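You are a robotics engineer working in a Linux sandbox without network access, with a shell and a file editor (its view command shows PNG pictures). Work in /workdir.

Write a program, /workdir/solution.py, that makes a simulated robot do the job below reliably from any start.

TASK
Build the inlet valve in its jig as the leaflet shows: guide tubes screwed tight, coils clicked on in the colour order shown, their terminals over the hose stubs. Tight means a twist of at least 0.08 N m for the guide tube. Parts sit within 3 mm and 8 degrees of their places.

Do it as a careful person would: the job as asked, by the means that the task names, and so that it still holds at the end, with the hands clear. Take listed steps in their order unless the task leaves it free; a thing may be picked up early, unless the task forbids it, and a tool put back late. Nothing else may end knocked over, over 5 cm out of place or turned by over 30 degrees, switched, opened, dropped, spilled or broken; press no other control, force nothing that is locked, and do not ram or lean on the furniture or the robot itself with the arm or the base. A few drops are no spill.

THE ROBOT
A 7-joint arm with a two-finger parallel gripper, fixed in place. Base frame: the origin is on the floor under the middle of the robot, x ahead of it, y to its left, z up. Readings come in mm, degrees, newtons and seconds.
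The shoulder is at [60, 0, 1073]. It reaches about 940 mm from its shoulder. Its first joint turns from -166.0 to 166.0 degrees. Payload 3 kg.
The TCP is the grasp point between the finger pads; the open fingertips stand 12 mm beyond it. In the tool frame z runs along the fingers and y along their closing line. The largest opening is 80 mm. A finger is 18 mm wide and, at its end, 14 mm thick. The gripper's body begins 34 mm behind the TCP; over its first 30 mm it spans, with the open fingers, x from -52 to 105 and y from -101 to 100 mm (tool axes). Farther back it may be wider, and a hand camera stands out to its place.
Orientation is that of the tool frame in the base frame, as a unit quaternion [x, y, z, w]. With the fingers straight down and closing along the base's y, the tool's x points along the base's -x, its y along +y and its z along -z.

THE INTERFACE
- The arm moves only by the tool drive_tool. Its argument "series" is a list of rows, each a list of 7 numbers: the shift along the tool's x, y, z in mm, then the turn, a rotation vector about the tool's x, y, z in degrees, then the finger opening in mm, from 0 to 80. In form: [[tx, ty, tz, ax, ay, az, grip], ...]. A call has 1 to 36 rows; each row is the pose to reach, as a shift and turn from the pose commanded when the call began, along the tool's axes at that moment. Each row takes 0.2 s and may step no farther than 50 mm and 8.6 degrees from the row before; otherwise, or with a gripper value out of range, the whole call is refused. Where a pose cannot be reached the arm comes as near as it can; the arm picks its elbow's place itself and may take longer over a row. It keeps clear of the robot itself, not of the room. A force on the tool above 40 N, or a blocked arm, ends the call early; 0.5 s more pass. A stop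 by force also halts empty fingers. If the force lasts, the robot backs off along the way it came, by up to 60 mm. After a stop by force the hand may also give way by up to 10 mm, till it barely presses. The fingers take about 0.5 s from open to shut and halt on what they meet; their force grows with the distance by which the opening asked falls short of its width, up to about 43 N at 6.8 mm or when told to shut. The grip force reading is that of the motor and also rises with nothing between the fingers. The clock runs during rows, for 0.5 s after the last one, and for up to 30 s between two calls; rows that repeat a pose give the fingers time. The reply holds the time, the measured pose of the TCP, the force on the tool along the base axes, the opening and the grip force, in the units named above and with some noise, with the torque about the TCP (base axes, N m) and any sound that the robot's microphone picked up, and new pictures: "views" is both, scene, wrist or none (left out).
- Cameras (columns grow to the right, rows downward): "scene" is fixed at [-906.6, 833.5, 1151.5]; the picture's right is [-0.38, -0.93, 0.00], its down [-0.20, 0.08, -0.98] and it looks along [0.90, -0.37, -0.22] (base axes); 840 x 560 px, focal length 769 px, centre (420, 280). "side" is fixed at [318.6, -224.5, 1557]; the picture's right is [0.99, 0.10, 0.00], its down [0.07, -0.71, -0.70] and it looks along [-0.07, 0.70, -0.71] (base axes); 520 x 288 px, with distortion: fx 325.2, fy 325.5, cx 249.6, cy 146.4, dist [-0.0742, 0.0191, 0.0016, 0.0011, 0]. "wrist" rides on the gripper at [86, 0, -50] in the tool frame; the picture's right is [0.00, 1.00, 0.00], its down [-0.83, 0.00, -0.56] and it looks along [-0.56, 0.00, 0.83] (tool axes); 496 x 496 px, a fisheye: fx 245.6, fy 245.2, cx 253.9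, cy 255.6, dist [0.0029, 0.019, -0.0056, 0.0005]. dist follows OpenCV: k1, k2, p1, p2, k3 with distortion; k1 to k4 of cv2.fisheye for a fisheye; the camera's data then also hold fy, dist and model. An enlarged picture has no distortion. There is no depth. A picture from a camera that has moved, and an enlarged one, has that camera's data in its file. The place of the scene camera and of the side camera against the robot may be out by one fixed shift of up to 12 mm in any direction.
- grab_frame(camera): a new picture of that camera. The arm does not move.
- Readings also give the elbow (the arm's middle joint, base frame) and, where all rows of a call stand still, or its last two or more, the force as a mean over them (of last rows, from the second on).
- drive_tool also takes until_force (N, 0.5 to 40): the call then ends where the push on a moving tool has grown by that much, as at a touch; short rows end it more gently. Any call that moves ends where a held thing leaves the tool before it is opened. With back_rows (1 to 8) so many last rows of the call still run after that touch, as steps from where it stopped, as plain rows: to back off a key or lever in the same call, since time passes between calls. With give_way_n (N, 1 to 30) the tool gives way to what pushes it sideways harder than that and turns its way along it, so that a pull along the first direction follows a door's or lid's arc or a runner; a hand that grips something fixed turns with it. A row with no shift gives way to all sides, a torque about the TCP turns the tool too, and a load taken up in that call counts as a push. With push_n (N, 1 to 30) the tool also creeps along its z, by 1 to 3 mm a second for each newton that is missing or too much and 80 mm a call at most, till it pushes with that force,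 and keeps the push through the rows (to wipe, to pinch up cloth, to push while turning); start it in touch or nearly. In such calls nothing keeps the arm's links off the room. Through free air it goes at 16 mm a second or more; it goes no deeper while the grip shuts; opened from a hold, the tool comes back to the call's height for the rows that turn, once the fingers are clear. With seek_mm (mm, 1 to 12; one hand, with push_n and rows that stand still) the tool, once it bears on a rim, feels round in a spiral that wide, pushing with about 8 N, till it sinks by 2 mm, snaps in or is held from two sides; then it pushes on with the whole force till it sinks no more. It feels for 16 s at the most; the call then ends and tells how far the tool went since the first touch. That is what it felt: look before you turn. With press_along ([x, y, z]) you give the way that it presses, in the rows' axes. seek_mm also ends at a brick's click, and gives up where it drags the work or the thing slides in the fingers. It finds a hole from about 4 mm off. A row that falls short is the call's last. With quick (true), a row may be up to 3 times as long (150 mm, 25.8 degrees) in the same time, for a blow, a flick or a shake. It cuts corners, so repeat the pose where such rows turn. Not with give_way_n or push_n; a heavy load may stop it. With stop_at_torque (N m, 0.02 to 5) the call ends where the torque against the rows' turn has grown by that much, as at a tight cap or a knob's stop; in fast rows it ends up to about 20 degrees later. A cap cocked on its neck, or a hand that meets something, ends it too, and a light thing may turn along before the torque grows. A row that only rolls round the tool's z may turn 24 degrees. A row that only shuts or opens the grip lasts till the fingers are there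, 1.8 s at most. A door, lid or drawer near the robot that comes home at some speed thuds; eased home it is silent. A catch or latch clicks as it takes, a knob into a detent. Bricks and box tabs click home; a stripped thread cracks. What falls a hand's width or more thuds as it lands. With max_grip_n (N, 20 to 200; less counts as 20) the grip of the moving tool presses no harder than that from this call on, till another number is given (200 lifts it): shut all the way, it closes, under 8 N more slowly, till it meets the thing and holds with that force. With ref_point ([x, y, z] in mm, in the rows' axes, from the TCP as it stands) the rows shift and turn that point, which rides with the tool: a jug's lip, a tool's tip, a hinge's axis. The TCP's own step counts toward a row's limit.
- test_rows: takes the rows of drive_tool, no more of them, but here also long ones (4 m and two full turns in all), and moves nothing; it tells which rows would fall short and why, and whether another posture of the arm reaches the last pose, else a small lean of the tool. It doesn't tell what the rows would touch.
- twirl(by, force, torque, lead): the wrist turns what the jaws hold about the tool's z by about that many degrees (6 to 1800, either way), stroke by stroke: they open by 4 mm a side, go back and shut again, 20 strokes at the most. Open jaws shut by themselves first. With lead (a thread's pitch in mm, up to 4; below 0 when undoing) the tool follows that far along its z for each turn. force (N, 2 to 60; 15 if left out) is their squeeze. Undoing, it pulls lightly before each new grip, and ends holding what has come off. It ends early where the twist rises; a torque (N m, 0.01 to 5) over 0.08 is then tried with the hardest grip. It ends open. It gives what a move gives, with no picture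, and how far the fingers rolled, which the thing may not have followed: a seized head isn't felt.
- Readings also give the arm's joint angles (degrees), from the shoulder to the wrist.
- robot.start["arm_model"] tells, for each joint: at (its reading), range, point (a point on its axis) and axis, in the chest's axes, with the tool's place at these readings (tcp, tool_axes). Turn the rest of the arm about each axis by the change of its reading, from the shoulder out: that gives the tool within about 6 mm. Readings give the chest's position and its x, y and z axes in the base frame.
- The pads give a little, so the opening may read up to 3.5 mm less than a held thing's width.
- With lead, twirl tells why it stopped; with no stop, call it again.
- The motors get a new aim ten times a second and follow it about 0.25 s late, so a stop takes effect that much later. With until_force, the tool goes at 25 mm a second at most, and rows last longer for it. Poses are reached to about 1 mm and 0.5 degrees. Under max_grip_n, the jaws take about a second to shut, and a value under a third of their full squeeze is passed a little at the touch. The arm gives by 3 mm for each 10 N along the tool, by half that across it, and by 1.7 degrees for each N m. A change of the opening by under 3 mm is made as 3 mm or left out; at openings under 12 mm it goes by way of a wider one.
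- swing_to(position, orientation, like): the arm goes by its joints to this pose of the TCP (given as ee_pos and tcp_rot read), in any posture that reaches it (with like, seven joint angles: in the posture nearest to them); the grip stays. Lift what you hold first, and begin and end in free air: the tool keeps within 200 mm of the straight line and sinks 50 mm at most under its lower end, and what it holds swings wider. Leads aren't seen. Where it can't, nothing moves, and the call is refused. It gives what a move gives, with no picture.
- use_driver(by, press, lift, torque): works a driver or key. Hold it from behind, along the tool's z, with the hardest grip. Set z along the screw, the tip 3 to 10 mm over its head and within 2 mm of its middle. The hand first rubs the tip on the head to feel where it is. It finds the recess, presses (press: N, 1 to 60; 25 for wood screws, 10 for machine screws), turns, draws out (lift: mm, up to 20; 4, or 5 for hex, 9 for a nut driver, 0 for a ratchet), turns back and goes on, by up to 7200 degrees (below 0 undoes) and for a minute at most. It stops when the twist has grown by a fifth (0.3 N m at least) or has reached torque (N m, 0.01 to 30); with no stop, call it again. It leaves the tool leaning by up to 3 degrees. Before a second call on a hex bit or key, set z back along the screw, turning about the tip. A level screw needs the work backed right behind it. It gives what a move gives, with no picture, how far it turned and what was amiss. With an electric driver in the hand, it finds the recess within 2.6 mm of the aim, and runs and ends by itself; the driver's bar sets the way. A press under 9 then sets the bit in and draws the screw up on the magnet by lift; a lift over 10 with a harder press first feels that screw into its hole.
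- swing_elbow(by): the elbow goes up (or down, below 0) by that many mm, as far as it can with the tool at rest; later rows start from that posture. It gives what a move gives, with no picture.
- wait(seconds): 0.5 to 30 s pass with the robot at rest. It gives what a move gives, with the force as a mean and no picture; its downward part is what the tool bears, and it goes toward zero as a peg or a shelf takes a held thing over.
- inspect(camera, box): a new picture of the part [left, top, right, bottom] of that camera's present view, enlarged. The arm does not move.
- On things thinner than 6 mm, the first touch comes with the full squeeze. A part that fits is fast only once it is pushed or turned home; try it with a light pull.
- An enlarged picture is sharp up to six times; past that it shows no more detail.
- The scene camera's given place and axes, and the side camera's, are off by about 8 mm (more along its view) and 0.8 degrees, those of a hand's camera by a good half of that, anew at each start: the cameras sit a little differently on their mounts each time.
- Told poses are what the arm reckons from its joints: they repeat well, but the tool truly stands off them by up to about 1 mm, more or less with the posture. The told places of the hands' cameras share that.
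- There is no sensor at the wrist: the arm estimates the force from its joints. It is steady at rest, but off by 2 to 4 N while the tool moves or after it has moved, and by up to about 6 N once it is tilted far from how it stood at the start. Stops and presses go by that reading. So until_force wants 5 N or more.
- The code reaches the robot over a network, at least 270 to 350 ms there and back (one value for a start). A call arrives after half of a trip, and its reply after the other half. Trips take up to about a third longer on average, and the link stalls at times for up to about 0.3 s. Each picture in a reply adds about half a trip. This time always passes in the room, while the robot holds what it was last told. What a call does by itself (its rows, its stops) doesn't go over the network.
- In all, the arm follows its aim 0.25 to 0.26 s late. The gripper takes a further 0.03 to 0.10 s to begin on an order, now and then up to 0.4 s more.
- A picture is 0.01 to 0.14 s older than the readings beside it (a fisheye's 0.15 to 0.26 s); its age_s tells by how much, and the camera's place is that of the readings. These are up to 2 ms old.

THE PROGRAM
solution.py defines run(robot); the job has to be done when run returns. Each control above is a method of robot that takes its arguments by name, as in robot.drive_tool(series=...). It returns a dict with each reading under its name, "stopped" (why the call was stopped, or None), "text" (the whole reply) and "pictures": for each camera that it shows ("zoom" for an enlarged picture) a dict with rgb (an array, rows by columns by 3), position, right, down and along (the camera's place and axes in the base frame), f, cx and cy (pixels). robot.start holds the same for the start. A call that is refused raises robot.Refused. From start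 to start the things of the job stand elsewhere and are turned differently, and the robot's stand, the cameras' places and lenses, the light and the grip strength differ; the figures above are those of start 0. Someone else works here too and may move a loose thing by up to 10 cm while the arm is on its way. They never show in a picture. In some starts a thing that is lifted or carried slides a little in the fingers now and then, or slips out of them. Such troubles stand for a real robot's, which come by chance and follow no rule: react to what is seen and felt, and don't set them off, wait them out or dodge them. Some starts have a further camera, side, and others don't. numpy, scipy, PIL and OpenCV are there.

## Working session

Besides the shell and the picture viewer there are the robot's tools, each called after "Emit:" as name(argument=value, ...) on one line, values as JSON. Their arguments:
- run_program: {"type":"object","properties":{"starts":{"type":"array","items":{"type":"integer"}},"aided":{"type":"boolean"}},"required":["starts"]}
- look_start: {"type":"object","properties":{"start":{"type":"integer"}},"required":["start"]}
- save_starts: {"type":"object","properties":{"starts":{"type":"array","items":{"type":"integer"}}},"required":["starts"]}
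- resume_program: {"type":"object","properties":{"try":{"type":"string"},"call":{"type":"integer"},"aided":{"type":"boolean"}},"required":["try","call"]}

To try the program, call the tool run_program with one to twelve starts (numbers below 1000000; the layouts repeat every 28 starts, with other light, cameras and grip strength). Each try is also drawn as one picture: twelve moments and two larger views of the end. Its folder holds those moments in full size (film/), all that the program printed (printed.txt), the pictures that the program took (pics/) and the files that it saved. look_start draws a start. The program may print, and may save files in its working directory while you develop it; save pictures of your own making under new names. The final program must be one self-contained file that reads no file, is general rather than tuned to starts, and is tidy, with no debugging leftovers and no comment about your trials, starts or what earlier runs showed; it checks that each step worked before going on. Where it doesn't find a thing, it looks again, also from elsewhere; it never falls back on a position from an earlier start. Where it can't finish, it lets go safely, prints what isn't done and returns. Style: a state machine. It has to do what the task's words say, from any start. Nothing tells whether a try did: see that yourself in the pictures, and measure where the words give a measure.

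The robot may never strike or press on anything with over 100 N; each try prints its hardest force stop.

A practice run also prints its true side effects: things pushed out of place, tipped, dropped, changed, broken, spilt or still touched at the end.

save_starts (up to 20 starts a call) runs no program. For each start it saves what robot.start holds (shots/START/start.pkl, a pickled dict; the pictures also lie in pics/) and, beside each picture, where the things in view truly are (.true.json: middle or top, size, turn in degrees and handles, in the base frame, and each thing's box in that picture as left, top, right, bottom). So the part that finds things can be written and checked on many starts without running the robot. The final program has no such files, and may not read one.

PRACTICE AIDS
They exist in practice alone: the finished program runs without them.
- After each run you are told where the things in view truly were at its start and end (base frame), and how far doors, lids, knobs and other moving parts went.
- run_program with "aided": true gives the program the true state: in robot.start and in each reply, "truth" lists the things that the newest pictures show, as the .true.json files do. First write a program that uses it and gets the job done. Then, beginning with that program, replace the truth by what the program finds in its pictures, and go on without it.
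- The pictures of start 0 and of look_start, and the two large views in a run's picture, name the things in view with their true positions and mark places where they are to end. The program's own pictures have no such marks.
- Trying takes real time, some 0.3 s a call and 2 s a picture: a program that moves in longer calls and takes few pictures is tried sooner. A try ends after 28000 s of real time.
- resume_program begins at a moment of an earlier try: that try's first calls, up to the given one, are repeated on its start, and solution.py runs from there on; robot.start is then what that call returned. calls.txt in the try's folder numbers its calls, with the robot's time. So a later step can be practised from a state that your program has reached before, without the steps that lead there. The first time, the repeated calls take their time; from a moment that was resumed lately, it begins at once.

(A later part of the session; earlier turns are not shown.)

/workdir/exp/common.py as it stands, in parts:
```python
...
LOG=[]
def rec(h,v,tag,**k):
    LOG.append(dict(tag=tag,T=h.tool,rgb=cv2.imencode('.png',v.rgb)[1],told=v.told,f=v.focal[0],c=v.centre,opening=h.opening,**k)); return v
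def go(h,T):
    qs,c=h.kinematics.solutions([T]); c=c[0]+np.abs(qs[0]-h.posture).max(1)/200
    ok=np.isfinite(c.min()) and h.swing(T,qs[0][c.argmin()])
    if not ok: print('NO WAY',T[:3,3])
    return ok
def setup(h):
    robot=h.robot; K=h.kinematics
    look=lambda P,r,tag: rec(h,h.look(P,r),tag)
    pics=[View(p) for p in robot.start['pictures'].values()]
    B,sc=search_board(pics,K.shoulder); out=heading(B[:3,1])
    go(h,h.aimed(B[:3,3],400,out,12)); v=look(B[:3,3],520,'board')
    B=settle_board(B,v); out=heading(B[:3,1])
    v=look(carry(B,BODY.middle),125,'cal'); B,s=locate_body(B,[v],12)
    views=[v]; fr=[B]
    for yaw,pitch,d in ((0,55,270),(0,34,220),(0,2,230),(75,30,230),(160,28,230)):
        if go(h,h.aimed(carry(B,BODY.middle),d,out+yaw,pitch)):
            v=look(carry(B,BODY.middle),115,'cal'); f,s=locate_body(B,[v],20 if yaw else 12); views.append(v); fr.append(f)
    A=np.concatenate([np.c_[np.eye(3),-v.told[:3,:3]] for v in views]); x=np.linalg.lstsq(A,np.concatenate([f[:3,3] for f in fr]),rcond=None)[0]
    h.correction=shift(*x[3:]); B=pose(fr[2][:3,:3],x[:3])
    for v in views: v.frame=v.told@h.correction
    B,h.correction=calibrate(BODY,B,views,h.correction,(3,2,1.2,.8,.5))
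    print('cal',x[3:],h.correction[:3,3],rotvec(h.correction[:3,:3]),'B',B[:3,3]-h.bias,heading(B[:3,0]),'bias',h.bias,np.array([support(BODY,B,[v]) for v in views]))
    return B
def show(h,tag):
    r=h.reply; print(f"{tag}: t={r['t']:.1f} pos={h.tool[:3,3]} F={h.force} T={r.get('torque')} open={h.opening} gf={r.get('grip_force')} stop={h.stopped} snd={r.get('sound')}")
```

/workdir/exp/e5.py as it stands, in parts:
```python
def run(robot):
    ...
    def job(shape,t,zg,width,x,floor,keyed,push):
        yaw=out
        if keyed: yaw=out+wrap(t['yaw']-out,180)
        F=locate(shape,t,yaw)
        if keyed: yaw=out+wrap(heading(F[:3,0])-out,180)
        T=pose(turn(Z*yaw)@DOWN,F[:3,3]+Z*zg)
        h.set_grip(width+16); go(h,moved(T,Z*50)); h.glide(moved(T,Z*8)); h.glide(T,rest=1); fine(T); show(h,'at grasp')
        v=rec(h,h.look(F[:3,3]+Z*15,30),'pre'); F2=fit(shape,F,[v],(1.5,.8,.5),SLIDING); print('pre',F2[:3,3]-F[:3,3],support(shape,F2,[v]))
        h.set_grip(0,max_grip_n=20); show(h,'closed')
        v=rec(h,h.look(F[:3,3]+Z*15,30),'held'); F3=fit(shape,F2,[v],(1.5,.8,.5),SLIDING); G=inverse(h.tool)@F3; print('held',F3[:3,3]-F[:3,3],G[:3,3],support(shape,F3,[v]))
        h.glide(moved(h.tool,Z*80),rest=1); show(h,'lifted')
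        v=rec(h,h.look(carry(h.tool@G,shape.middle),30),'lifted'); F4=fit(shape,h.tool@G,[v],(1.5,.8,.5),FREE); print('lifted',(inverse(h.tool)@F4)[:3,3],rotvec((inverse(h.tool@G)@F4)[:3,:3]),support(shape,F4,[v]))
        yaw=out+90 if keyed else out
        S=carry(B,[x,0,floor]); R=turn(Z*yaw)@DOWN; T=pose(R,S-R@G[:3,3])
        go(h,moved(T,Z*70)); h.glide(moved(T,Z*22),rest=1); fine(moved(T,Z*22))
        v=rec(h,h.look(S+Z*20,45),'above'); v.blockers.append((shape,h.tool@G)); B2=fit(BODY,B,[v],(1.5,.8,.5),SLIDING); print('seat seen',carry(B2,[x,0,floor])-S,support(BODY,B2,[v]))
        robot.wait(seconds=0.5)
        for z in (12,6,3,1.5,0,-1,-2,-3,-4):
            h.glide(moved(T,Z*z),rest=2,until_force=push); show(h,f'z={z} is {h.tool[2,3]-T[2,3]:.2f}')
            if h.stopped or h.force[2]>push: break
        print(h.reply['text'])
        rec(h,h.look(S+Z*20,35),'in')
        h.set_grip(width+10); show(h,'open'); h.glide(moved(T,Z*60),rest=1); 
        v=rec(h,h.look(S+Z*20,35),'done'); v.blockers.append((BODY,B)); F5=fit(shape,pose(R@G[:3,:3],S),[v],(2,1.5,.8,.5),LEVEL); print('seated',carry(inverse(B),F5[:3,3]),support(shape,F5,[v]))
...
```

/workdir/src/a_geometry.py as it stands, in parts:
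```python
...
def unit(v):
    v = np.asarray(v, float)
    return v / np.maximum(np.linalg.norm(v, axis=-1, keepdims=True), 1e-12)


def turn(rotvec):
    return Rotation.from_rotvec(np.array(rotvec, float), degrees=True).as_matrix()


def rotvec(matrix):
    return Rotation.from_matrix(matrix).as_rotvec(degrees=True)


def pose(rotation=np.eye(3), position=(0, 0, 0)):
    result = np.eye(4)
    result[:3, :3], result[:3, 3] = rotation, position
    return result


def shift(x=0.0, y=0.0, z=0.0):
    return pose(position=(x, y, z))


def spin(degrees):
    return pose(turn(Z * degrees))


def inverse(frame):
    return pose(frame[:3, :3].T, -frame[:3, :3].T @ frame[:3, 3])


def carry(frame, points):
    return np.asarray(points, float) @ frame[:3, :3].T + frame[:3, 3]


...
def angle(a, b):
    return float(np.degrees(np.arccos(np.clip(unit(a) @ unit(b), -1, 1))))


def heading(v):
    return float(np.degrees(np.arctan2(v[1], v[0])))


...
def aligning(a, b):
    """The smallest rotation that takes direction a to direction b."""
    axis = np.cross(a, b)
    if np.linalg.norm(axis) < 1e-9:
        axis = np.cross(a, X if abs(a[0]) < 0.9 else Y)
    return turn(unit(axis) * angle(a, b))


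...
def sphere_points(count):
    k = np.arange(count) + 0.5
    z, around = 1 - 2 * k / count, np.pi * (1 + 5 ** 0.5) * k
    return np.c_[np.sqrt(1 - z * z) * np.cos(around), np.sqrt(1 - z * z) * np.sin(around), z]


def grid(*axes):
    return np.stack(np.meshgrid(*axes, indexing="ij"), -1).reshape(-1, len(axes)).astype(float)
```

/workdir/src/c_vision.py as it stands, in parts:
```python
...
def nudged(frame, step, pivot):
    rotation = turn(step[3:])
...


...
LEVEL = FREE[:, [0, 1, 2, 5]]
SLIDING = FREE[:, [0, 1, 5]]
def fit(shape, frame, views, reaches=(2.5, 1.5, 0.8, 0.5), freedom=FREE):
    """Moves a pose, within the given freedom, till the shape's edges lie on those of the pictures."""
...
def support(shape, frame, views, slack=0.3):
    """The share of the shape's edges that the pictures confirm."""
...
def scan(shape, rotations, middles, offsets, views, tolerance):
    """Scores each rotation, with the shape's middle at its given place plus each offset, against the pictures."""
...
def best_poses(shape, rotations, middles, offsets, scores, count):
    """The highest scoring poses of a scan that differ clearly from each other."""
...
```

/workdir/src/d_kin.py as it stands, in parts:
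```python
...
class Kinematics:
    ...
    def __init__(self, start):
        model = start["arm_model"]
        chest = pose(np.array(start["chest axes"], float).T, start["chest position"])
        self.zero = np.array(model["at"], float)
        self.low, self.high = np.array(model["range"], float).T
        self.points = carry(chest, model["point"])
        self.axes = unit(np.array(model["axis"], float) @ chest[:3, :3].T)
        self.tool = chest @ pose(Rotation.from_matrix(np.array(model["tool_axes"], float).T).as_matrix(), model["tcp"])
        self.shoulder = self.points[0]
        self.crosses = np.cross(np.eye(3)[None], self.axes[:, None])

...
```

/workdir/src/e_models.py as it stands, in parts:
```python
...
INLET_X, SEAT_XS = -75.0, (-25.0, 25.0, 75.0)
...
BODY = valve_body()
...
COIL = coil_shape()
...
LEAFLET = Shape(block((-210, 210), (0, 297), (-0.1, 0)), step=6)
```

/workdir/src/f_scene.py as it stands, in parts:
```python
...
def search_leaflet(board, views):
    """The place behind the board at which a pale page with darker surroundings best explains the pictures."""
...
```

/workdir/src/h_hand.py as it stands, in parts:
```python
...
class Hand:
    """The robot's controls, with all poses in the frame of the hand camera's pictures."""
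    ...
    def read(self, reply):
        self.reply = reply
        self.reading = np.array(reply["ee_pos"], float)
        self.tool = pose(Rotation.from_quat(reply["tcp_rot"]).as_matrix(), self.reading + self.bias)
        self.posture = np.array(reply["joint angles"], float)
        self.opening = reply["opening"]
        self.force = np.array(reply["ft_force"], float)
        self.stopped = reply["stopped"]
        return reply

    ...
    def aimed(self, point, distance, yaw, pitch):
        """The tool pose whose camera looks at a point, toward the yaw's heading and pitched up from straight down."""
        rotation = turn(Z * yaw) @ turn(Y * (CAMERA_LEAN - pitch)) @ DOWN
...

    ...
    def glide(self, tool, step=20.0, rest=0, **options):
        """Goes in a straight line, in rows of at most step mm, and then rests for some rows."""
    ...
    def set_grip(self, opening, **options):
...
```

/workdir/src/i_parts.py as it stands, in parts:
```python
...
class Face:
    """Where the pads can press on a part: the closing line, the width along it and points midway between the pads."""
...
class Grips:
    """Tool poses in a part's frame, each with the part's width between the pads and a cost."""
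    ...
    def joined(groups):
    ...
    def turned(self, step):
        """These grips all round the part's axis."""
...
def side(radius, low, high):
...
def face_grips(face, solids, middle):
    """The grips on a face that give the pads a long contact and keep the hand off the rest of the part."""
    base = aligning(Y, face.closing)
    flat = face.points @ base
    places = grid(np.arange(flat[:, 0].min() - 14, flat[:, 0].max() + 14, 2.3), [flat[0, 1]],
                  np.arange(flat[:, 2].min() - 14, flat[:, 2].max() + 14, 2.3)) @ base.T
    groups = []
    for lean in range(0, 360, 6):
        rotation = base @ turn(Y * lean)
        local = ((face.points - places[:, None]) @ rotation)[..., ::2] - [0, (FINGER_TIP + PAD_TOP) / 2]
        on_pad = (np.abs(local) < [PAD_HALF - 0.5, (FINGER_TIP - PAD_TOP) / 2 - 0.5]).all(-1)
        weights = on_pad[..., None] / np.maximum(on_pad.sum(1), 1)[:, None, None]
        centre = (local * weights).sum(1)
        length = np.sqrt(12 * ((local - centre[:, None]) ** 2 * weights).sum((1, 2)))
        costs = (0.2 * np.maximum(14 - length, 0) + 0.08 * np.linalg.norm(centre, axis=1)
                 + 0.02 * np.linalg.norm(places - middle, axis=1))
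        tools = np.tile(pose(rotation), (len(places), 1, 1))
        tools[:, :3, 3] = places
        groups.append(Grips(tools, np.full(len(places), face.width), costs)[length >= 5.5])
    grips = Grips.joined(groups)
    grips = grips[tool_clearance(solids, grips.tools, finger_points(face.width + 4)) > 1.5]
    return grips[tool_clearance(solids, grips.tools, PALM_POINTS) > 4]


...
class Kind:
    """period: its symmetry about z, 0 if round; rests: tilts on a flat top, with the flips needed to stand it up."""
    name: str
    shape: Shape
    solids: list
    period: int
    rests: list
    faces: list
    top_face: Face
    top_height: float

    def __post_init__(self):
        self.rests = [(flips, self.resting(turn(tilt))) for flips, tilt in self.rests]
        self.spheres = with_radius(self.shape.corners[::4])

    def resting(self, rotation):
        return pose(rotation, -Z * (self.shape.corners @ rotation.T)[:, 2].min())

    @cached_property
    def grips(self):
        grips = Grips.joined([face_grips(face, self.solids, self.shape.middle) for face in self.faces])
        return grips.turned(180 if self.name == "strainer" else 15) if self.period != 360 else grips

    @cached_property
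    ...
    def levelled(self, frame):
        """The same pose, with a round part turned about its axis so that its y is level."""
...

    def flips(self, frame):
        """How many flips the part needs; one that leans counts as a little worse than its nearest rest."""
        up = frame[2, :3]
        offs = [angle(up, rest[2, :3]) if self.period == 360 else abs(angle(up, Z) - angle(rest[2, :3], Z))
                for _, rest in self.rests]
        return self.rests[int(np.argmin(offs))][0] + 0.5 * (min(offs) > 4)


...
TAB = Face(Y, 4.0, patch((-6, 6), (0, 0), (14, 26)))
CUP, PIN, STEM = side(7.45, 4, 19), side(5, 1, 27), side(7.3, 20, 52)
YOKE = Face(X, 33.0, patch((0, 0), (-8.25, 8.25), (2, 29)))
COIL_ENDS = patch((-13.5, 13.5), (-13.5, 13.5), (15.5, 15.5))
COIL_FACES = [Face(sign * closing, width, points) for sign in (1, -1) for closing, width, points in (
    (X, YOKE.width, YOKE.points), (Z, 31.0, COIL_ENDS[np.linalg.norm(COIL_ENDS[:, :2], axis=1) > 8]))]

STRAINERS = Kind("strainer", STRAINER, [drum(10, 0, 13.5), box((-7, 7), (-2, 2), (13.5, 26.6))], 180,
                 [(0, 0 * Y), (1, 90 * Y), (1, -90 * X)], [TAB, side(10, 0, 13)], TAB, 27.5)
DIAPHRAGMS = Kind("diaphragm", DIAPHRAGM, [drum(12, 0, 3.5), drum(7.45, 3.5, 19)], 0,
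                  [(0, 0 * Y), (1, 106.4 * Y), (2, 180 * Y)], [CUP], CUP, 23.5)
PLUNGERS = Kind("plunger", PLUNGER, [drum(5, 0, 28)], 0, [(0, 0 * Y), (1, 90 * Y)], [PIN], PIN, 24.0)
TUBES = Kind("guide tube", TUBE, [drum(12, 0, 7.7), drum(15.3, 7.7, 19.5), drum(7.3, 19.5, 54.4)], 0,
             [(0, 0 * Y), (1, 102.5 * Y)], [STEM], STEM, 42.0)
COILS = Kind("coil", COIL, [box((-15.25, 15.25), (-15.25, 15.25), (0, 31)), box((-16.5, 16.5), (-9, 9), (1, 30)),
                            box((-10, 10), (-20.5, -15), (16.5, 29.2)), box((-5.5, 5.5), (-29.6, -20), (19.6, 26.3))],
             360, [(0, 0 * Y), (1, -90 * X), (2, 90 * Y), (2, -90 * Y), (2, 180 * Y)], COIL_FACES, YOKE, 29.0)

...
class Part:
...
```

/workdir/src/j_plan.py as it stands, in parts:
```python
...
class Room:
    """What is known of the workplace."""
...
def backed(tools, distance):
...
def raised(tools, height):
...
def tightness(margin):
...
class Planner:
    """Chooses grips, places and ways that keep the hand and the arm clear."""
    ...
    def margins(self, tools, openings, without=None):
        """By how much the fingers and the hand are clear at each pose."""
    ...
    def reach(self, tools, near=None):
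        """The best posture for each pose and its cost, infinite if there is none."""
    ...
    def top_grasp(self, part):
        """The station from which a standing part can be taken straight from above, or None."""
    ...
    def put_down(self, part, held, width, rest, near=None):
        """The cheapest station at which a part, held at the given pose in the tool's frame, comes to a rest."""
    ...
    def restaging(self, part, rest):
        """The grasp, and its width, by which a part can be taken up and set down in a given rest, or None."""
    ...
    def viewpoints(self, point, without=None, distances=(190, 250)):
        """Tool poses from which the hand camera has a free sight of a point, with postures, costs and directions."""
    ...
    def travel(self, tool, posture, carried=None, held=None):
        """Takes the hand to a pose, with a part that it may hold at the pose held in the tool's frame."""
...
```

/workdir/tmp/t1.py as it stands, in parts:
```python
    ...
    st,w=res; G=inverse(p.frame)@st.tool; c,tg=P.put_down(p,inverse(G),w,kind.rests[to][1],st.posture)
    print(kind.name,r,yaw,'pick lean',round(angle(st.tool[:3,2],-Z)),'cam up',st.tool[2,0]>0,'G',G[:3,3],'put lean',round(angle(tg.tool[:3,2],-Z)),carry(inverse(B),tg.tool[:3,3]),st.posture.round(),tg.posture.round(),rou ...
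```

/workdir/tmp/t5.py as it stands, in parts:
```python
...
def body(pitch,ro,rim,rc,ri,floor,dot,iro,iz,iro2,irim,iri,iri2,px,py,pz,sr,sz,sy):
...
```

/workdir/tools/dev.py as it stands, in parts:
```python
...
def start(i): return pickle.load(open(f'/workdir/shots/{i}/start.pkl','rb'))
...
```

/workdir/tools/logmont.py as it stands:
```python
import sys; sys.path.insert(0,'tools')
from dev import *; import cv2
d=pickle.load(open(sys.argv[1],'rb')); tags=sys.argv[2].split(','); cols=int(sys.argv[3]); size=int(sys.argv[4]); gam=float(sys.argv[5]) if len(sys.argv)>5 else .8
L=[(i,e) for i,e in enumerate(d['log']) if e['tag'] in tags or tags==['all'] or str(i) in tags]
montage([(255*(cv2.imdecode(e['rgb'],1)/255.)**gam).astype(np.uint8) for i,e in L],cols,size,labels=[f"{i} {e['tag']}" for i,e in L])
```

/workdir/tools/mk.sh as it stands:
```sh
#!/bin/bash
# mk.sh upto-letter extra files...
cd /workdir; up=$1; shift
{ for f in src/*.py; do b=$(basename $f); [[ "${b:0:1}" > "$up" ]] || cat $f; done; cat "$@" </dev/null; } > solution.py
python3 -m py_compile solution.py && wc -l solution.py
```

```bash
cd /workdir && python3 - <<'E'
s=open('src/i_parts.py').read()
s=s.replace('''    places = grid(np.arange(flat[:, 0].min() - 14, flat[:, 0].max() + 14, 2.3), [flat[0, 1]],
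                  np.arange(flat[:, 2].min() - 14, flat[:, 2].max() + 14, 2.3)) @ base.T
''','''    low, high, step = flat.min(0) - 14, flat.max(0) + 14, 2.3 if face.width < 30 else 3.5
    places = grid(np.arange(low[0], high[0], step), [flat[0, 1]], np.arange(low[2], high[2], step)) @ base.T
''')
s=s.replace('''        return grips.turned(180 if self.name == "strainer" else 15) if self.period != 360 else grips
''','''        if not self.period:
            return grips.turned(15)
        return Grips.joined([grips, Grips(grips.tools @ spin(180), grips.widths, grips.costs)])
''')
s=s.replace('''COIL_FACES = [Face(sign * closing, width, points) for sign in (1, -1) for closing, width, points in (
    (X, YOKE.width, YOKE.points), (Z, 31.0, COIL_ENDS[np.linalg.norm(COIL_ENDS[:, :2], axis=1) > 8]))]
''','''ENDS = Face(Z, 31.0, COIL_ENDS[np.linalg.norm(COIL_ENDS[:, :2], axis=1) > 8])
''').replace("COIL_FACES, YOKE, 29.0)","[YOKE, ENDS], YOKE, 29.0, 15)")
s=s.replace("[TAB, side(10, 0, 13)], TAB, 27.5)","[TAB, side(10, 0, 13), Face(X, 20.0, side(10, 0, 13).points)], TAB, 27.5, 15)").replace("[CUP], CUP, 23.5)","[CUP], CUP, 23.5, 32)").replace("[PIN], PIN, 24.0)","[PIN], PIN, 24.0, 0)").replace("[STEM], STEM, 42.0)","[STEM], STEM, 42.0, 6)")
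s=s.replace("    top_height: float\n","    top_height: float\n    slack: float\n")
s=s.replace('''    def flips(self, frame):
        """How many flips the part needs; one that leans counts as a little worse than its nearest rest."""
        up = frame[2, :3]
        offs = [angle(up, rest[2, :3]) if self.period == 360 else abs(angle(up, Z) - angle(rest[2, :3], Z))
                for _, rest in self.rests]
        return self.rests[int(np.argmin(offs))][0] + 0.5 * (min(offs) > 4)
''','''    def nearest_rest(self, frame):
        """The flips and the frame of the rest nearest to a pose, and the angle between the two."""
        ups = [self.levelled(frame)[2, :3], (frame @ spin(self.period))[2, :3]]
        offs = [min(angle(up, rest[2, :3]) for up in ups) for _, rest in self.rests]
        return *self.rests[int(np.argmin(offs))], min(offs)

    def flips(self, frame):
        """How many flips the part needs; one that leans counts as a little worse than its nearest rest."""
        flips, _, off = self.nearest_rest(frame)
        return flips + 0.5 * (off > 4)

    def release(self, rest, frame, slack):
        """A rest, tilted by some degrees toward a pose: let go like this, the part drops into the rest."""
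        up, now = rest[2, :3], self.levelled(frame)[2, :3]
        return self.resting(rest[:3, :3] @ turn(unit(np.cross(now, up)) * min(slack, angle(up, now))))

    @cached_property
    def orientations(self):
        """Rotations that cover every way in which the part can lie."""
        spins = [turn(Z * yaw) for yaw in (range(0, self.period, 12) if self.period else [0])]
        return np.array([aligning(Z, axis) @ about for axis in sphere_points(280) for about in spins])
''')
open('src/i_parts.py','w').write(s)
E
cat > src/k_sight.py <<'E'
# ---------------------------------------------------------------------------------------------------------------------
# Recognising a part
# ---------------------------------------------------------------------------------------------------------------------

CUBE_TURNS = [shift(z=15.5) @ pose(rotation) @ shift(z=-15.5) for rotation in Rotation.create_group("O").as_matrix()]


def best_fit(kind, frames, views):
    """Fits each starting pose, and gives the one that the pictures support best, with that support."""
    fits = [fit(kind.shape, frame, views, (2.2, 1.2, 0.7)) for frame in frames]
    return max(((frame, support(kind.shape, frame, views)) for frame in fits), key=lambda found: found[1])


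def resting_guesses(kind, views, room, point, span, count):
    """The likeliest poses in which the part rests flat within span mm of a point."""
    around = point + grid([-span, 0, span], [-span, 0, span], [0])
    rotations, middles = [], []
    for floor in np.unique(room.floor(around)):
        for _, rest in kind.rests:
            plain = not kind.period and abs(rest[2, 2]) > 0.99
            for yaw in [0] if plain else range(0, 360, 10):
                rotations.append(turn(Z * yaw) @ rest[:3, :3])
                middles.append([*point[:2], floor + carry(rest, kind.shape.middle)[2]])
    rotations, middles = np.array(rotations), np.array(middles)
    steps = np.arange(-span, span + 0.1, 1.5)
    offsets = grid(steps, steps, [0])
    scores = scan(kind.shape, rotations, middles, offsets, views, 1.0)
    return best_poses(kind.shape, rotations, middles, offsets, scores, count)


def leaning_guesses(kind, views, point, count):
    """The likeliest poses, at any tilt, with the part's middle close to a point."""
    rotations = kind.orientations
    middles, steps = np.tile(point, (len(rotations), 1)), np.arange(-7.5, 7.6, 2.5)
    offsets = grid(steps, steps, steps)
    scores = scan(kind.shape, rotations, middles, offsets, views, 1.5)
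    return best_poses(kind.shape, rotations, middles, offsets, scores, count)


def settled(kind, frame, views, room):
    """A pose that is nearly one of the part's rests, made exactly so."""
    frame = kind.levelled(frame)
    _, rest, off = kind.nearest_rest(frame)
    middle = carry(frame, kind.shape.middle)
    if off > 6 or abs(middle[2] - room.floor(middle) - carry(rest, kind.shape.middle)[2]) > 2.0:
        return frame
    up = min((rest[2, :3], rest[2, :3] @ turn(Z * kind.period)), key=lambda v: angle(v, frame[2, :3]))
    level = nudged(frame, np.r_[0, 0, 0, rotvec(aligning(frame[:3, :3] @ up, Z))], middle)
    level = fit(kind.shape, level, views, (0.8, 0.5), LEVEL)
    return level if support(kind.shape, level, views) > support(kind.shape, frame, views) - 0.06 else frame


def recognise(kind, views, room, point, span, prior=None):
    """The pose of a part near a point, and its support."""
    guesses = resting_guesses(kind, views, room, point, span, 4) + ([] if prior is None else [prior])
    frame, score = best_fit(kind, guesses, views)
    if score < 0.6 or kind.nearest_rest(frame)[2] > 4:
        centre = carry(frame, kind.shape.middle) if score > 0.4 else point
        frame, score = best_fit(kind, [frame] + leaning_guesses(kind, views, centre, 5), views)
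    if kind is COILS:
        turns = sorted((frame @ about for about in CUBE_TURNS), key=lambda f: -support(COIL, f, views, 0.6))
        frame, score = best_fit(kind, [frame] + turns[:3], views)
    return settled(kind, frame, views, room), score


E
cat > exp/e7.py <<'E'

KINDS={'strainer':STRAINERS,'diaphragm':DIAPHRAGMS,'plunger':PLUNGERS,'tube':TUBES,'coil':COILS}
class Exp:
    def __init__(s,robot,state=None):
        s.robot=robot; s.h=h=Hand(robot)
    def init(s):
        h=s.h; th=s.robot.start['truth']
        if isinstance(th,dict): th=[t for v in th.values() for t in (v['things'] if isinstance(v,dict) else v)]
        B=setup(h); s.room=Room(B); s.P=Planner(h,s.room); out=heading(B[:3,1])
        go(h,h.aimed(carry(B,[0,260,130]),430,out,52)); v=h.look(carry(B,[0,250,110]),420)
        L=search_leaflet(B,[v]); s.room.leaflet=fit(LEAFLET,L,[v],(14,10,6,4,2))
        for t in {(t['name'],tuple(t['centre'])):t for t in th}.values():
            for n,k in KINDS.items():
                if n in t['name']:
                    F=shift(*t['centre'])@spin(t['yaw'])@shift(*-k.shape.middle); p=Part(k,F,t['name'].split()[0]); p.tilt=t['tilt']; s.room.parts.append(p)
    def some(s,k): return sorted([p for p in s.room.parts if p.kind is k and not p.fitted],key=lambda p:np.linalg.norm(p.middle-s.room.board[:3,3]))
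    def look(s,point,r,tag,without=None):
        v=rec(s.h,s.h.look(point,r),tag); v.blockers+=[(BODY,s.room.body)]; return v
    def locate(s,p):
        h=s.h; tools,qs,costs,dirs=s.P.viewpoints(p.middle,p); views=[]
        for n in range(2):
            k=np.argmin(costs+np.abs(qs-h.posture).max(1)/150); s.P.travel(tools[k],qs[k]); views.append(s.look(p.middle,p.kind.shape.radius+25,'loc'))
            costs=costs+np.clip(40-np.degrees(np.arccos(np.clip(dirs@dirs[k],-1,1))),0,None)/4
        t=time.time(); p.frame,sc=recognise(p.kind,views,s.room,p.middle,8)
        print('located',p.kind.name,carry(inverse(s.room.board),p.middle),'tilt',round(angle(p.frame[:3,2],Z),1),'z0',round(p.frame[2,3]-s.room.board[2,3],2),'sup',round(sc,2),round(time.time()-t,1),'s')
    def grasp(s,p,st,w,force=20):
        h=s.h; h.set_grip(st.opening); s.P.travel(backed(st.tool,APPROACH),st.posture)
        v=s.look(p.middle,p.kind.shape.radius+12,'pre'); F=fit(p.kind.shape,p.frame,[v],(1.5,.8,.5),SLIDING); print('pre',F[:3,3]-p.frame[:3,3],round(support(p.kind.shape,F,[v]),2))
        h.glide(backed(st.tool,5),5,until_force=10); h.glide(st.tool,2,until_force=6); show(h,'at grasp')
        h.set_grip(0,max_grip_n=force); show(h,'closed'); v=s.look(p.middle,p.kind.shape.radius+8,'held')
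        held=inverse(h.tool)@p.frame; print('held',held[:3,3]); held[1,3]-=carry(held,[0,0,15.5])[1]
        h.glide(raised(h.aim,LIFT)); s.inhand(p,held); return held
    def inhand(s,p,held):
        h=s.h; v=s.look(carry(h.tool@held,p.kind.shape.middle),p.kind.shape.radius+8,'hand'); F=fit(p.kind.shape,h.tool@held,[v],(1.5,.8,.5)); G=inverse(h.tool)@F
        print('inhand',carry(G,p.kind.shape.middle)-carry(held,p.kind.shape.middle),rotvec(G[:3,:3]@held[:3,:3].T),round(support(p.kind.shape,F,[v]),2),h.opening)
    def restage(s,p):
        h=s.h; k=p.kind
        for fl,rest in k.rests:
            for slack in (0,k.slack):
                R=k.release(rest,p.frame,slack); plan=s.P.restaging(p,R)
                if plan: break
            if plan: break
        st,w=plan; print('restage to',fl,slack,'lean',angle(st.tool[:3,2],-Z),st.posture); p.frame=k.levelled(p.frame)
        held=s.grasp(p,st,w); c,tg=s.P.put_down(p,held,w,R); print('put lean',angle(tg.tool[:3,2],-Z),tg.posture)
        s.P.travel(raised(tg.tool,LIFT),tg.posture,p,held); s.inhand(p,held)
        h.glide(raised(tg.tool,4),5,until_force=10); show(h,'near'); h.glide(raised(tg.tool,-.7),1,until_force=5); show(h,f'down {h.tool[2,3]-tg.tool[2,3]:.1f}')
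        p.frame=h.tool@held; h.set_grip(tg.opening); s.look(p.middle,40,'let'); h.glide(backed(h.aim,APPROACH),8,until_force=10); show(h,'back')
    def stand(s,p):
        for _ in range(5):
            s.locate(p)
            if p.kind.flips(p.frame)==0:
                st=s.P.top_grasp(p)
                if st: return st
            s.restage(p)
    def insert(s,p,x,z,entry,zs,push,force=20):
        h=s.h; st=s.stand(p); w=p.kind.top_face.width; held=s.grasp(p,st,w,force)
        yaws=range(0,360,p.kind.period or 15)
        tools=np.array([s.room.body@shift(x,0,z)@spin(y)@inverse(held) for y in yaws]); qs,c=s.P.reach(tools); m=s.P.margins(tools,w+3,p); k=np.argmin(c+tightness(m+1)); T=tools[k]; print('margin',m[k])
        s.P.travel(raised(T,entry+20),qs[k],p,held); s.inhand(p,held)
        h.glide(raised(T,entry+3),5,rest=2); show(h,'above')
        for dz in zs:
            h.glide(raised(T,dz),2,rest=2,until_force=push); show(h,f'z={dz} is {h.tool[2,3]-T[2,3]:.2f}')
            if h.stopped or h.force[2]>push: break
        s.look(h.tool[:3,3]-20*Z,40,'in'); p.frame=h.tool@held; p.fitted=True
        return T
    def leave(s,p):
        h=s.h; h.set_grip(p.kind.top_face.width+(3 if p.kind is COILS else 8)); show(h,'open'); h.aim=h.tool; h.glide(raised(h.aim,60)); s.look(p.middle,45,'done')
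    def save(s): pickle.dump(dict(log=LOG,B=s.room.board,correction=s.h.correction,bias=s.h.bias),open('log.pkl','wb'))
def show(h,tag):
    r=h.reply; ex={k:v for k,v in r.items() if k not in ('t','ee_pos','tcp_rot','ft_force','mean force','torque','opening','grip_force','joint angles','elbow','chest position','chest axes','text','pictures','stopped','truth') and not k.startswith('joints allow')}
    print(f"{tag}: t={r['t']:.1f} F={h.force} T={r.get('torque')} open={h.opening} gf={r.get('grip_force')} stop={h.stopped} {ex}")
def run(robot):
    s=Exp(robot); s.init(); h=s.h
    try:
        p=s.some(STRAINERS)[0]; s.insert(p,INLET_X,33.8,14,(1,-1,-3,-5,-7,-9),33); s.leave(p)
        p=s.some(DIAPHRAGMS)[0]; s.insert(p,-25,23,12,(1,-1,-3,-5,-7,-9),33); s.leave(p)
        p=s.some(PLUNGERS)[0]; s.insert(p,-25,34,10,(1,-1,-3),10); s.leave(p)
        p=s.some(TUBES)[0]; s.insert(p,-25,26.3,38,(20,10,8,6,5,4,3,2,1,0,-1,-2),8)
        z0=h.tool[2,3]
        for _ in range(3):
            h.read(robot.twirl(by=360,force=15,torque=0.1,lead=1.5)); print(h.reply['text']); print('dz',h.tool[2,3]-z0)
        s.leave(p)
        p=s.some(COILS)[0]; s.insert(p,-25,46,36,(20,10,6,4,3,2,1,0,-1,-2,-3,-4,-5,-6,-7,-8),33,60); s.leave(p)
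    finally: s.save()
E
python3 tmp/t1.py | head -6; tools/mk.sh k exp/common.py exp/e7.py
```

```text
0.20023083686828613 274 16 324
strainer 18244 1.492919683456421
diaphragm 28320 0.27829527854919434
plunger 149016 0.3556201457977295
guide tube 77304 0.9212062358856201
coil 26108 3.012324571609497
1459 solution.py
```

Emit:
run_program(starts=[28], aided=true)

```text
start 28: the program crashed; ended at 163 s after 114 calls; force stops 0; side effects: valve guide1 is still touched; picture: runs/010_start28/film.png
truly, at the start (base frame, mm): diaphragm middle [391.0, 439.0, 764.0], turned 43.0 degrees; plunger middle [63.0, 595.0, 768.0], turned -82.0 degrees; diaphragm middle [178.0, 395.0, 764.0], turned -111.0 degrees; plunger middle [240.0, 552.0, 768.0], turned -30.0 degrees; diaphragm middle [183.0, 675.0, 764.0], turned 22.0 degrees; plunger middle [115.0, 457.0, 768.0], turned -166.0 degrees; inlet strainer middle [15.0, 715.0, 767.0], turned -97.0 degrees; guide tube middle [420.0, 194.0, 767.0], turned 8.0 degrees; red coil middle [320.0, 483.0, 769.0], turned 46.0 degrees; guide tube middle [189.0, 317.0, 759.0], turned -124.0 degrees; blue coil middle [267.0, 294.0, 769.0], turned 170.0 degrees; guide tube middle [361.0, 255.0, 767.0], turned -124.0 degrees; green coil middle [545.0, 209.0, 755.0], turned 59.0 degrees; inlet valve body middle [241.0, 453.0, 778.0], turned -45.0 degrees; inlet valve board middle [247.0, 460.0, 751.0], turned -45.0 degrees
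truly, at the end (base frame, mm): diaphragm middle [391.0, 439.0, 764.0], turned 43.0 degrees; plunger middle [63.0, 595.0, 768.0], turned -82.0 degrees; diaphragm middle [230.0, 478.0, 786.0], turned -110.0 degrees; plunger middle [230.0, 478.0, 802.0], turned -9.0 degrees; diaphragm middle [183.0, 675.0, 764.0], turned 22.0 degrees; plunger middle [115.0, 457.0, 768.0], turned -166.0 degrees; inlet strainer middle [195.0, 514.0, 801.0], turned -46.0 degrees; guide tube middle [420.0, 192.0, 767.0], turned -22.0 degrees; red coil middle [320.0, 483.0, 769.0], turned 46.0 degrees; guide tube middle [169.0, 267.0, 989.0], turned -146.0 degrees; blue coil middle [267.0, 295.0, 769.0], turned 170.0 degrees; guide tube middle [363.0, 254.0, 767.0], turned -92.0 degrees; green coil middle [545.0, 209.0, 755.0], turned 59.0 degrees; inlet valve body middle [242.0, 454.0, 778.0], turned -45.0 degrees; inlet valve board middle [248.0, 460.0, 751.0], turned -45.0 degrees
truly, parts that move: first clear tape length turns from 0 (shut) to 140 (open) degrees: -0 at the start, -0 to -0 on the way, -0 at the end
e {}
open: t=98.7 F=[ 0.8 -1.8  0.7] T=[0.12, 0.02, -0.09] open=23.2 gf=0.0 stop=None {}
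located plunger [-70.27  59.49  14.18] tilt 0.0 z0 0.18 sup 0.82 0.2 s
pre [-0.24 -0.13  0.  ] 0.87
at grasp: t=114.2 F=[ 1.3 -0.3  3.1] T=[-0.11, 0.06, -0.11] open=23.2 gf=0.0 stop=None {}
closed: t=116.0 F=[ 1.  -0.4  2.1] T=[-0.08, 0.02, -0.13] open=9.2 gf=21.2 stop=None {}
held [-0.09  0.22 23.83]
inhand [-0.64 -0.06  0.59] [ 0.4  -0.02 -2.57] 0.92 9.2
margin 3.1382941068139845
inhand [-0.76 -0.06  0.66] [ 0.35  0.16 -0.43] 0.93 9.2
above: t=123.8 F=[ 1.8 -1.4 -0.1] T=[0.06, 0.25, -0.12] open=9.2 gf=21.1 stop=None {}
z=1 is 1.36: t=126.2 F=[ 2.5 -0.8  1.5] T=[0.06, 0.37, -0.1] open=9.2 gf=20.6 stop=None {}
z=-1 is -0.14: t=127.6 F=[ 2.  -0.3  3.1] T=[0.02, 0.3, -0.16] open=9.2 gf=20.8 stop=None {}
z=-3 is -0.34: t=129.0 F=[ 1.7 -1.3  8.2] T=[-0.02, 0.31, -0.16] open=9.2 gf=20.8 stop=None {}
open: t=131.5 F=[ 2.1 -0.4  0.9] T=[0.05, 0.3, -0.14] open=18.2 gf=0.2 stop=None {}
located guide tube [  60.23 -143.03    3.96] tilt 76.9 z0 -2.19 sup 0.38 1.1 s
restage to 0 0 lean 10.940962040257668 [  67.     15.43    0.56  154.41    3.02   21.07 -176.41]
pre [-0.62  0.24  0.  ] 0.38
at grasp: t=152.1 F=[0.4 0.9 2. ] T=[-0.06, 0.09, -0.12] open=28.2 gf=0.0 stop=None {}
closed: t=153.7 F=[0.3 0.8 2.1] T=[-0.04, 0.07, -0.11] open=14.2 gf=19.5 stop=None {}
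held [-39.86   0.08  27.64]
inhand [ 1.64 -0.37 -1.15] [-2.73 -1.6   2.57] 0.56 14.2
put lean 65.78856936164341 [101.97  22.99  -7.76 148.02 -80.37  63.96 -10.49]
Traceback (most recent call last):
  File "solution.py", line 1453, in run
    p=s.some(TUBES)[0]; s.insert(p,-25,26.3,38,(20,10,8,6,5,4,3,2,1,0,-1,-2),8)
                        ~~~~~~~~^^^^^^^^^^^^^^^^^^^^^^^^^^^^^^^^^^^^^^^^^^^^^^^
  File "solution.py", line 1431, in insert
    h=s.h; st=s.stand(p); w=p.kind.top_face.width; held=s.grasp(p,st,w,force)
              ~~~~~~~^^^
  File "solution.py", line 1429, in stand
    s.restage(p)
    ~~~~~~~~~^^^
  File "solution.py", line 1420, in restage
    s.P.travel(raised(tg.tool,LIFT),tg.posture,p,held); s.inhand(p,held)
    ~~~~~~~~~~^^^^^^^^^^^^^^^^^^^^^^^^^^^^^^^^^^^^^^^^
  File "solution.py", line 1277, in travel
    raise Trouble("no clear way for the arm")
<run_path>.Trouble: no clear way for the arm
```

```bash
cd /workdir && cut -c1-260 runs/010_start28/printed.txt | grep -v "^chest\|^elbow\|^joint\|^tcp"
```

```text
cal [ 5.24 -8.24  2.31] [ 4.88 -6.42  2.05] [0.28 0.1  0.35] B [248.11 460.06 754.3 ] -45.30113489042378 bias [-0.34  0.56  0.76] [0.69 0.5  0.51 0.67 0.64 0.57]
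located strainer [-344.85   14.82   13.78] tilt 0.0 z0 0.48 sup 0.64 0.3 s
pre [-0.84 -0.22  0.  ] 0.85
at grasp: t=38.9 F=[ 0.  -0.8  1.7] T=[0.05, 0.15, -0.02] open=18.0 gf=0.0 stop=None {}
closed: t=41.0 F=[-0.1 -0.8  1.5] T=[0.02, 0.13, -0.04] open=3.2 gf=21.2 stop=None {}
held [-0.42  0.3  27.3 ]
inhand [ 1.32  0.02 -1.45] [ 0.37 -3.99 -0.67] 0.93 3.2
margin 0.4521399553172778
inhand [ 0.46  0.04 -0.67] [ 0.11 -3.41 -0.39] 0.92 3.2
above: t=49.7 F=[ 0.2 -0.8  2.5] T=[-0.08, 0.07, -0.13] open=3.2 gf=21.1 stop=None {}
z=1 is 1.19: t=52.7 F=[ 0.8 -1.6  2.5] T=[0.15, 0.2, -0.06] open=3.2 gf=21.4 stop=None {}
z=-1 is 0.29: t=54.1 F=[ 0.6 -2.   5.9] T=[0.08, 0.13, -0.08] open=3.2 gf=20.7 stop=None {}
z=-3 is 0.29: t=55.5 F=[-0.3 -3.8  9.9] T=[0.06, 0.08, -0.09] open=3.2 gf=21.2 stop=None {}
z=-5 is 0.19: t=56.9 F=[-0.5 -5.7 14.4] T=[0.03, 0.1, -0.09] open=3.2 gf=21.3 stop=None {}
z=-7 is 0.39: t=58.3 F=[-1.2 -5.  18.7] T=[0.02, 0.1, -0.09] open=3.2 gf=20.9 stop=None {}
z=-9 is 0.29: t=59.7 F=[-1.6 -6.7 23. ] T=[0.01, 0.09, -0.09] open=3.2 gf=21.4 stop=None {}
open: t=61.8 F=[ 1.1 -1.2  2.6] T=[0.11, 0.2, -0.14] open=12.2 gf=0.0 stop=None {}
located diaphragm [ -2.3  -95.22   9.32] tilt 0.0 z0 -0.18 sup 0.75 0.3 s
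pre [-0.04  0.13  0.  ] 0.76
at grasp: t=76.6 F=[-0.2 -0.4  2.3] T=[-0.23, 0.06, -0.02] open=29.2 gf=0.1 stop=None {}
closed: t=78.2 F=[-0.2 -0.3  2.5] T=[-0.23, 0.06, -0.02] open=14.2 gf=18.9 stop=None {}
held [ 0.23  0.   23.86]
inhand [-2.07 -0.08  1.18] [ 0.18 -0.19  1.1 ] 0.69 14.2
margin -0.4000599576838375
inhand [-1.78 -0.05  0.99] [ 0.01 -0.37  0.73] 0.69 14.2
above: t=86.0 F=[ 0.4 -1.6  0. ] T=[0.02, 0.08, -0.19] open=14.2 gf=19.5 stop=None {}
z=1 is 1.02: t=88.8 F=[ 1.3 -1.5  0.3] T=[0.07, -0.02, -0.07] open=14.2 gf=19.8 stop=None {}
z=-1 is -0.18: t=90.2 F=[ 0.9 -1.7  3.3] T=[0.04, -0.01, -0.09] open=14.2 gf=19.9 stop=None {}
z=-3 is -0.18: t=91.8 F=[ 0.3 -3.1  8.4] T=[0.0, -0.01, -0.08] open=14.2 gf=19.9 stop=None {}
z=-5 is -0.28: t=93.1 F=[-0.1 -4.5 13.2] T=[-0.02, 0.04, -0.07] open=14.2 gf=20.1 stop=None {}
z=-7 is -0.28: t=94.5 F=[-0.9 -6.4 18.2] T=[-0.01, 0.06, -0.05] open=14.2 gf=19.8 stop=None {}
z=-9 is -0.38: t=96.1 F=[-1.8 -5.6 22.2] T=[-0.02, 0.11, -0.05] open=14.2 gf=19.7 stop=None {}
open: t=98.7 F=[ 0.8 -1.8  0.7] T=[0.12, 0.02, -0.09] open=23.2 gf=0.0 stop=None {}
located plunger [-70.27  59.49  14.18] tilt 0.0 z0 0.18 sup 0.82 0.2 s
pre [-0.24 -0.13  0.  ] 0.87
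at grasp: t=114.2 F=[ 1.3 -0.3  3.1] T=[-0.11, 0.06, -0.11] open=23.2 gf=0.0 stop=None {}
closed: t=116.0 F=[ 1.  -0.4  2.1] T=[-0.08, 0.02, -0.13] open=9.2 gf=21.2 stop=None {}
held [-0.09  0.22 23.83]
inhand [-0.64 -0.06  0.59] [ 0.4  -0.02 -2.57] 0.92 9.2
margin 3.1382941068139845
inhand [-0.76 -0.06  0.66] [ 0.35  0.16 -0.43] 0.93 9.2
above: t=123.8 F=[ 1.8 -1.4 -0.1] T=[0.06, 0.25, -0.12] open=9.2 gf=21.1 stop=None {}
z=1 is 1.36: t=126.2 F=[ 2.5 -0.8  1.5] T=[0.06, 0.37, -0.1] open=9.2 gf=20.6 stop=None {}
z=-1 is -0.14: t=127.6 F=[ 2.  -0.3  3.1] T=[0.02, 0.3, -0.16] open=9.2 gf=20.8 stop=None {}
z=-3 is -0.34: t=129.0 F=[ 1.7 -1.3  8.2] T=[-0.02, 0.31, -0.16] open=9.2 gf=20.8 stop=None {}
open: t=131.5 F=[ 2.1 -0.4  0.9] T=[0.05, 0.3, -0.14] open=18.2 gf=0.2 stop=None {}
located guide tube [  60.23 -143.03    3.96] tilt 76.9 z0 -2.19 sup 0.38 1.1 s
restage to 0 0 lean 10.940962040257668 [  67.     15.43    0.56  154.41    3.02   21.07 -176.41]
pre [-0.62  0.24  0.  ] 0.38
at grasp: t=152.1 F=[0.4 0.9 2. ] T=[-0.06, 0.09, -0.12] open=28.2 gf=0.0 stop=None {}
closed: t=153.7 F=[0.3 0.8 2.1] T=[-0.04, 0.07, -0.11] open=14.2 gf=19.5 stop=None {}
held [-39.86   0.08  27.64]
inhand [ 1.64 -0.37 -1.15] [-2.73 -1.6   2.57] 0.56 14.2
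put lean 65.78856936164341 [101.97  22.99  -7.76 148.02 -80.37  63.96 -10.49]
Traceback (most recent call last):
  File "solution.py", line 1453, in run
    p=s.some(TUBES)[0]; s.insert(p,-25,26.3,38,(20,10,8,6,5,4,3,2,1,0,-1,-2),8)
                        ~~~~~~~~^^^^^^^^^^^^^^^^^^^^^^^^^^^^^^^^^^^^^^^^^^^^^^^
  File "solution.py", line 1431, in insert
    h=s.h; st=s.stand(p); w=p.kind.top_face.width; held=s.grasp(p,st,w,force)
              ~~~~~~~^^^
  File "solution.py", line 1429, in stand
    s.restage(p)
    ~~~~~~~~~^^^
  File "solution.py", line 1420, in restage
    s.P.travel(raised(tg.tool,LIFT),tg.posture,p,held); s.inhand(p,held)
    ~~~~~~~~~~^^^^^^^^^^^^^^^^^^^^^^^^^^^^^^^^^^^^^^^^
  File "solution.py", line 1277, in travel
    raise Trouble("no clear way for the arm")
<run_path>.Trouble: no clear way for the arm
```

```bash
cd /workdir && python3 tools/logmont.py runs/010_start28/log.pkl loc,pre,held,hand,in,done 8 240; tail -12 runs/010_start28/calls.txt
```

```text
98 146.1 s drive_tool
99 147.8 s swing_to
100 148.1 s inspect
101 150.7 s drive_tool
102 152.1 s drive_tool
103 153.7 s drive_tool
104 153.9 s inspect
105 155.5 s drive_tool
106 155.8 s inspect
107 158.0 s swing_to
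108 160.2 s swing_to
109 162.2 s swing_to
```

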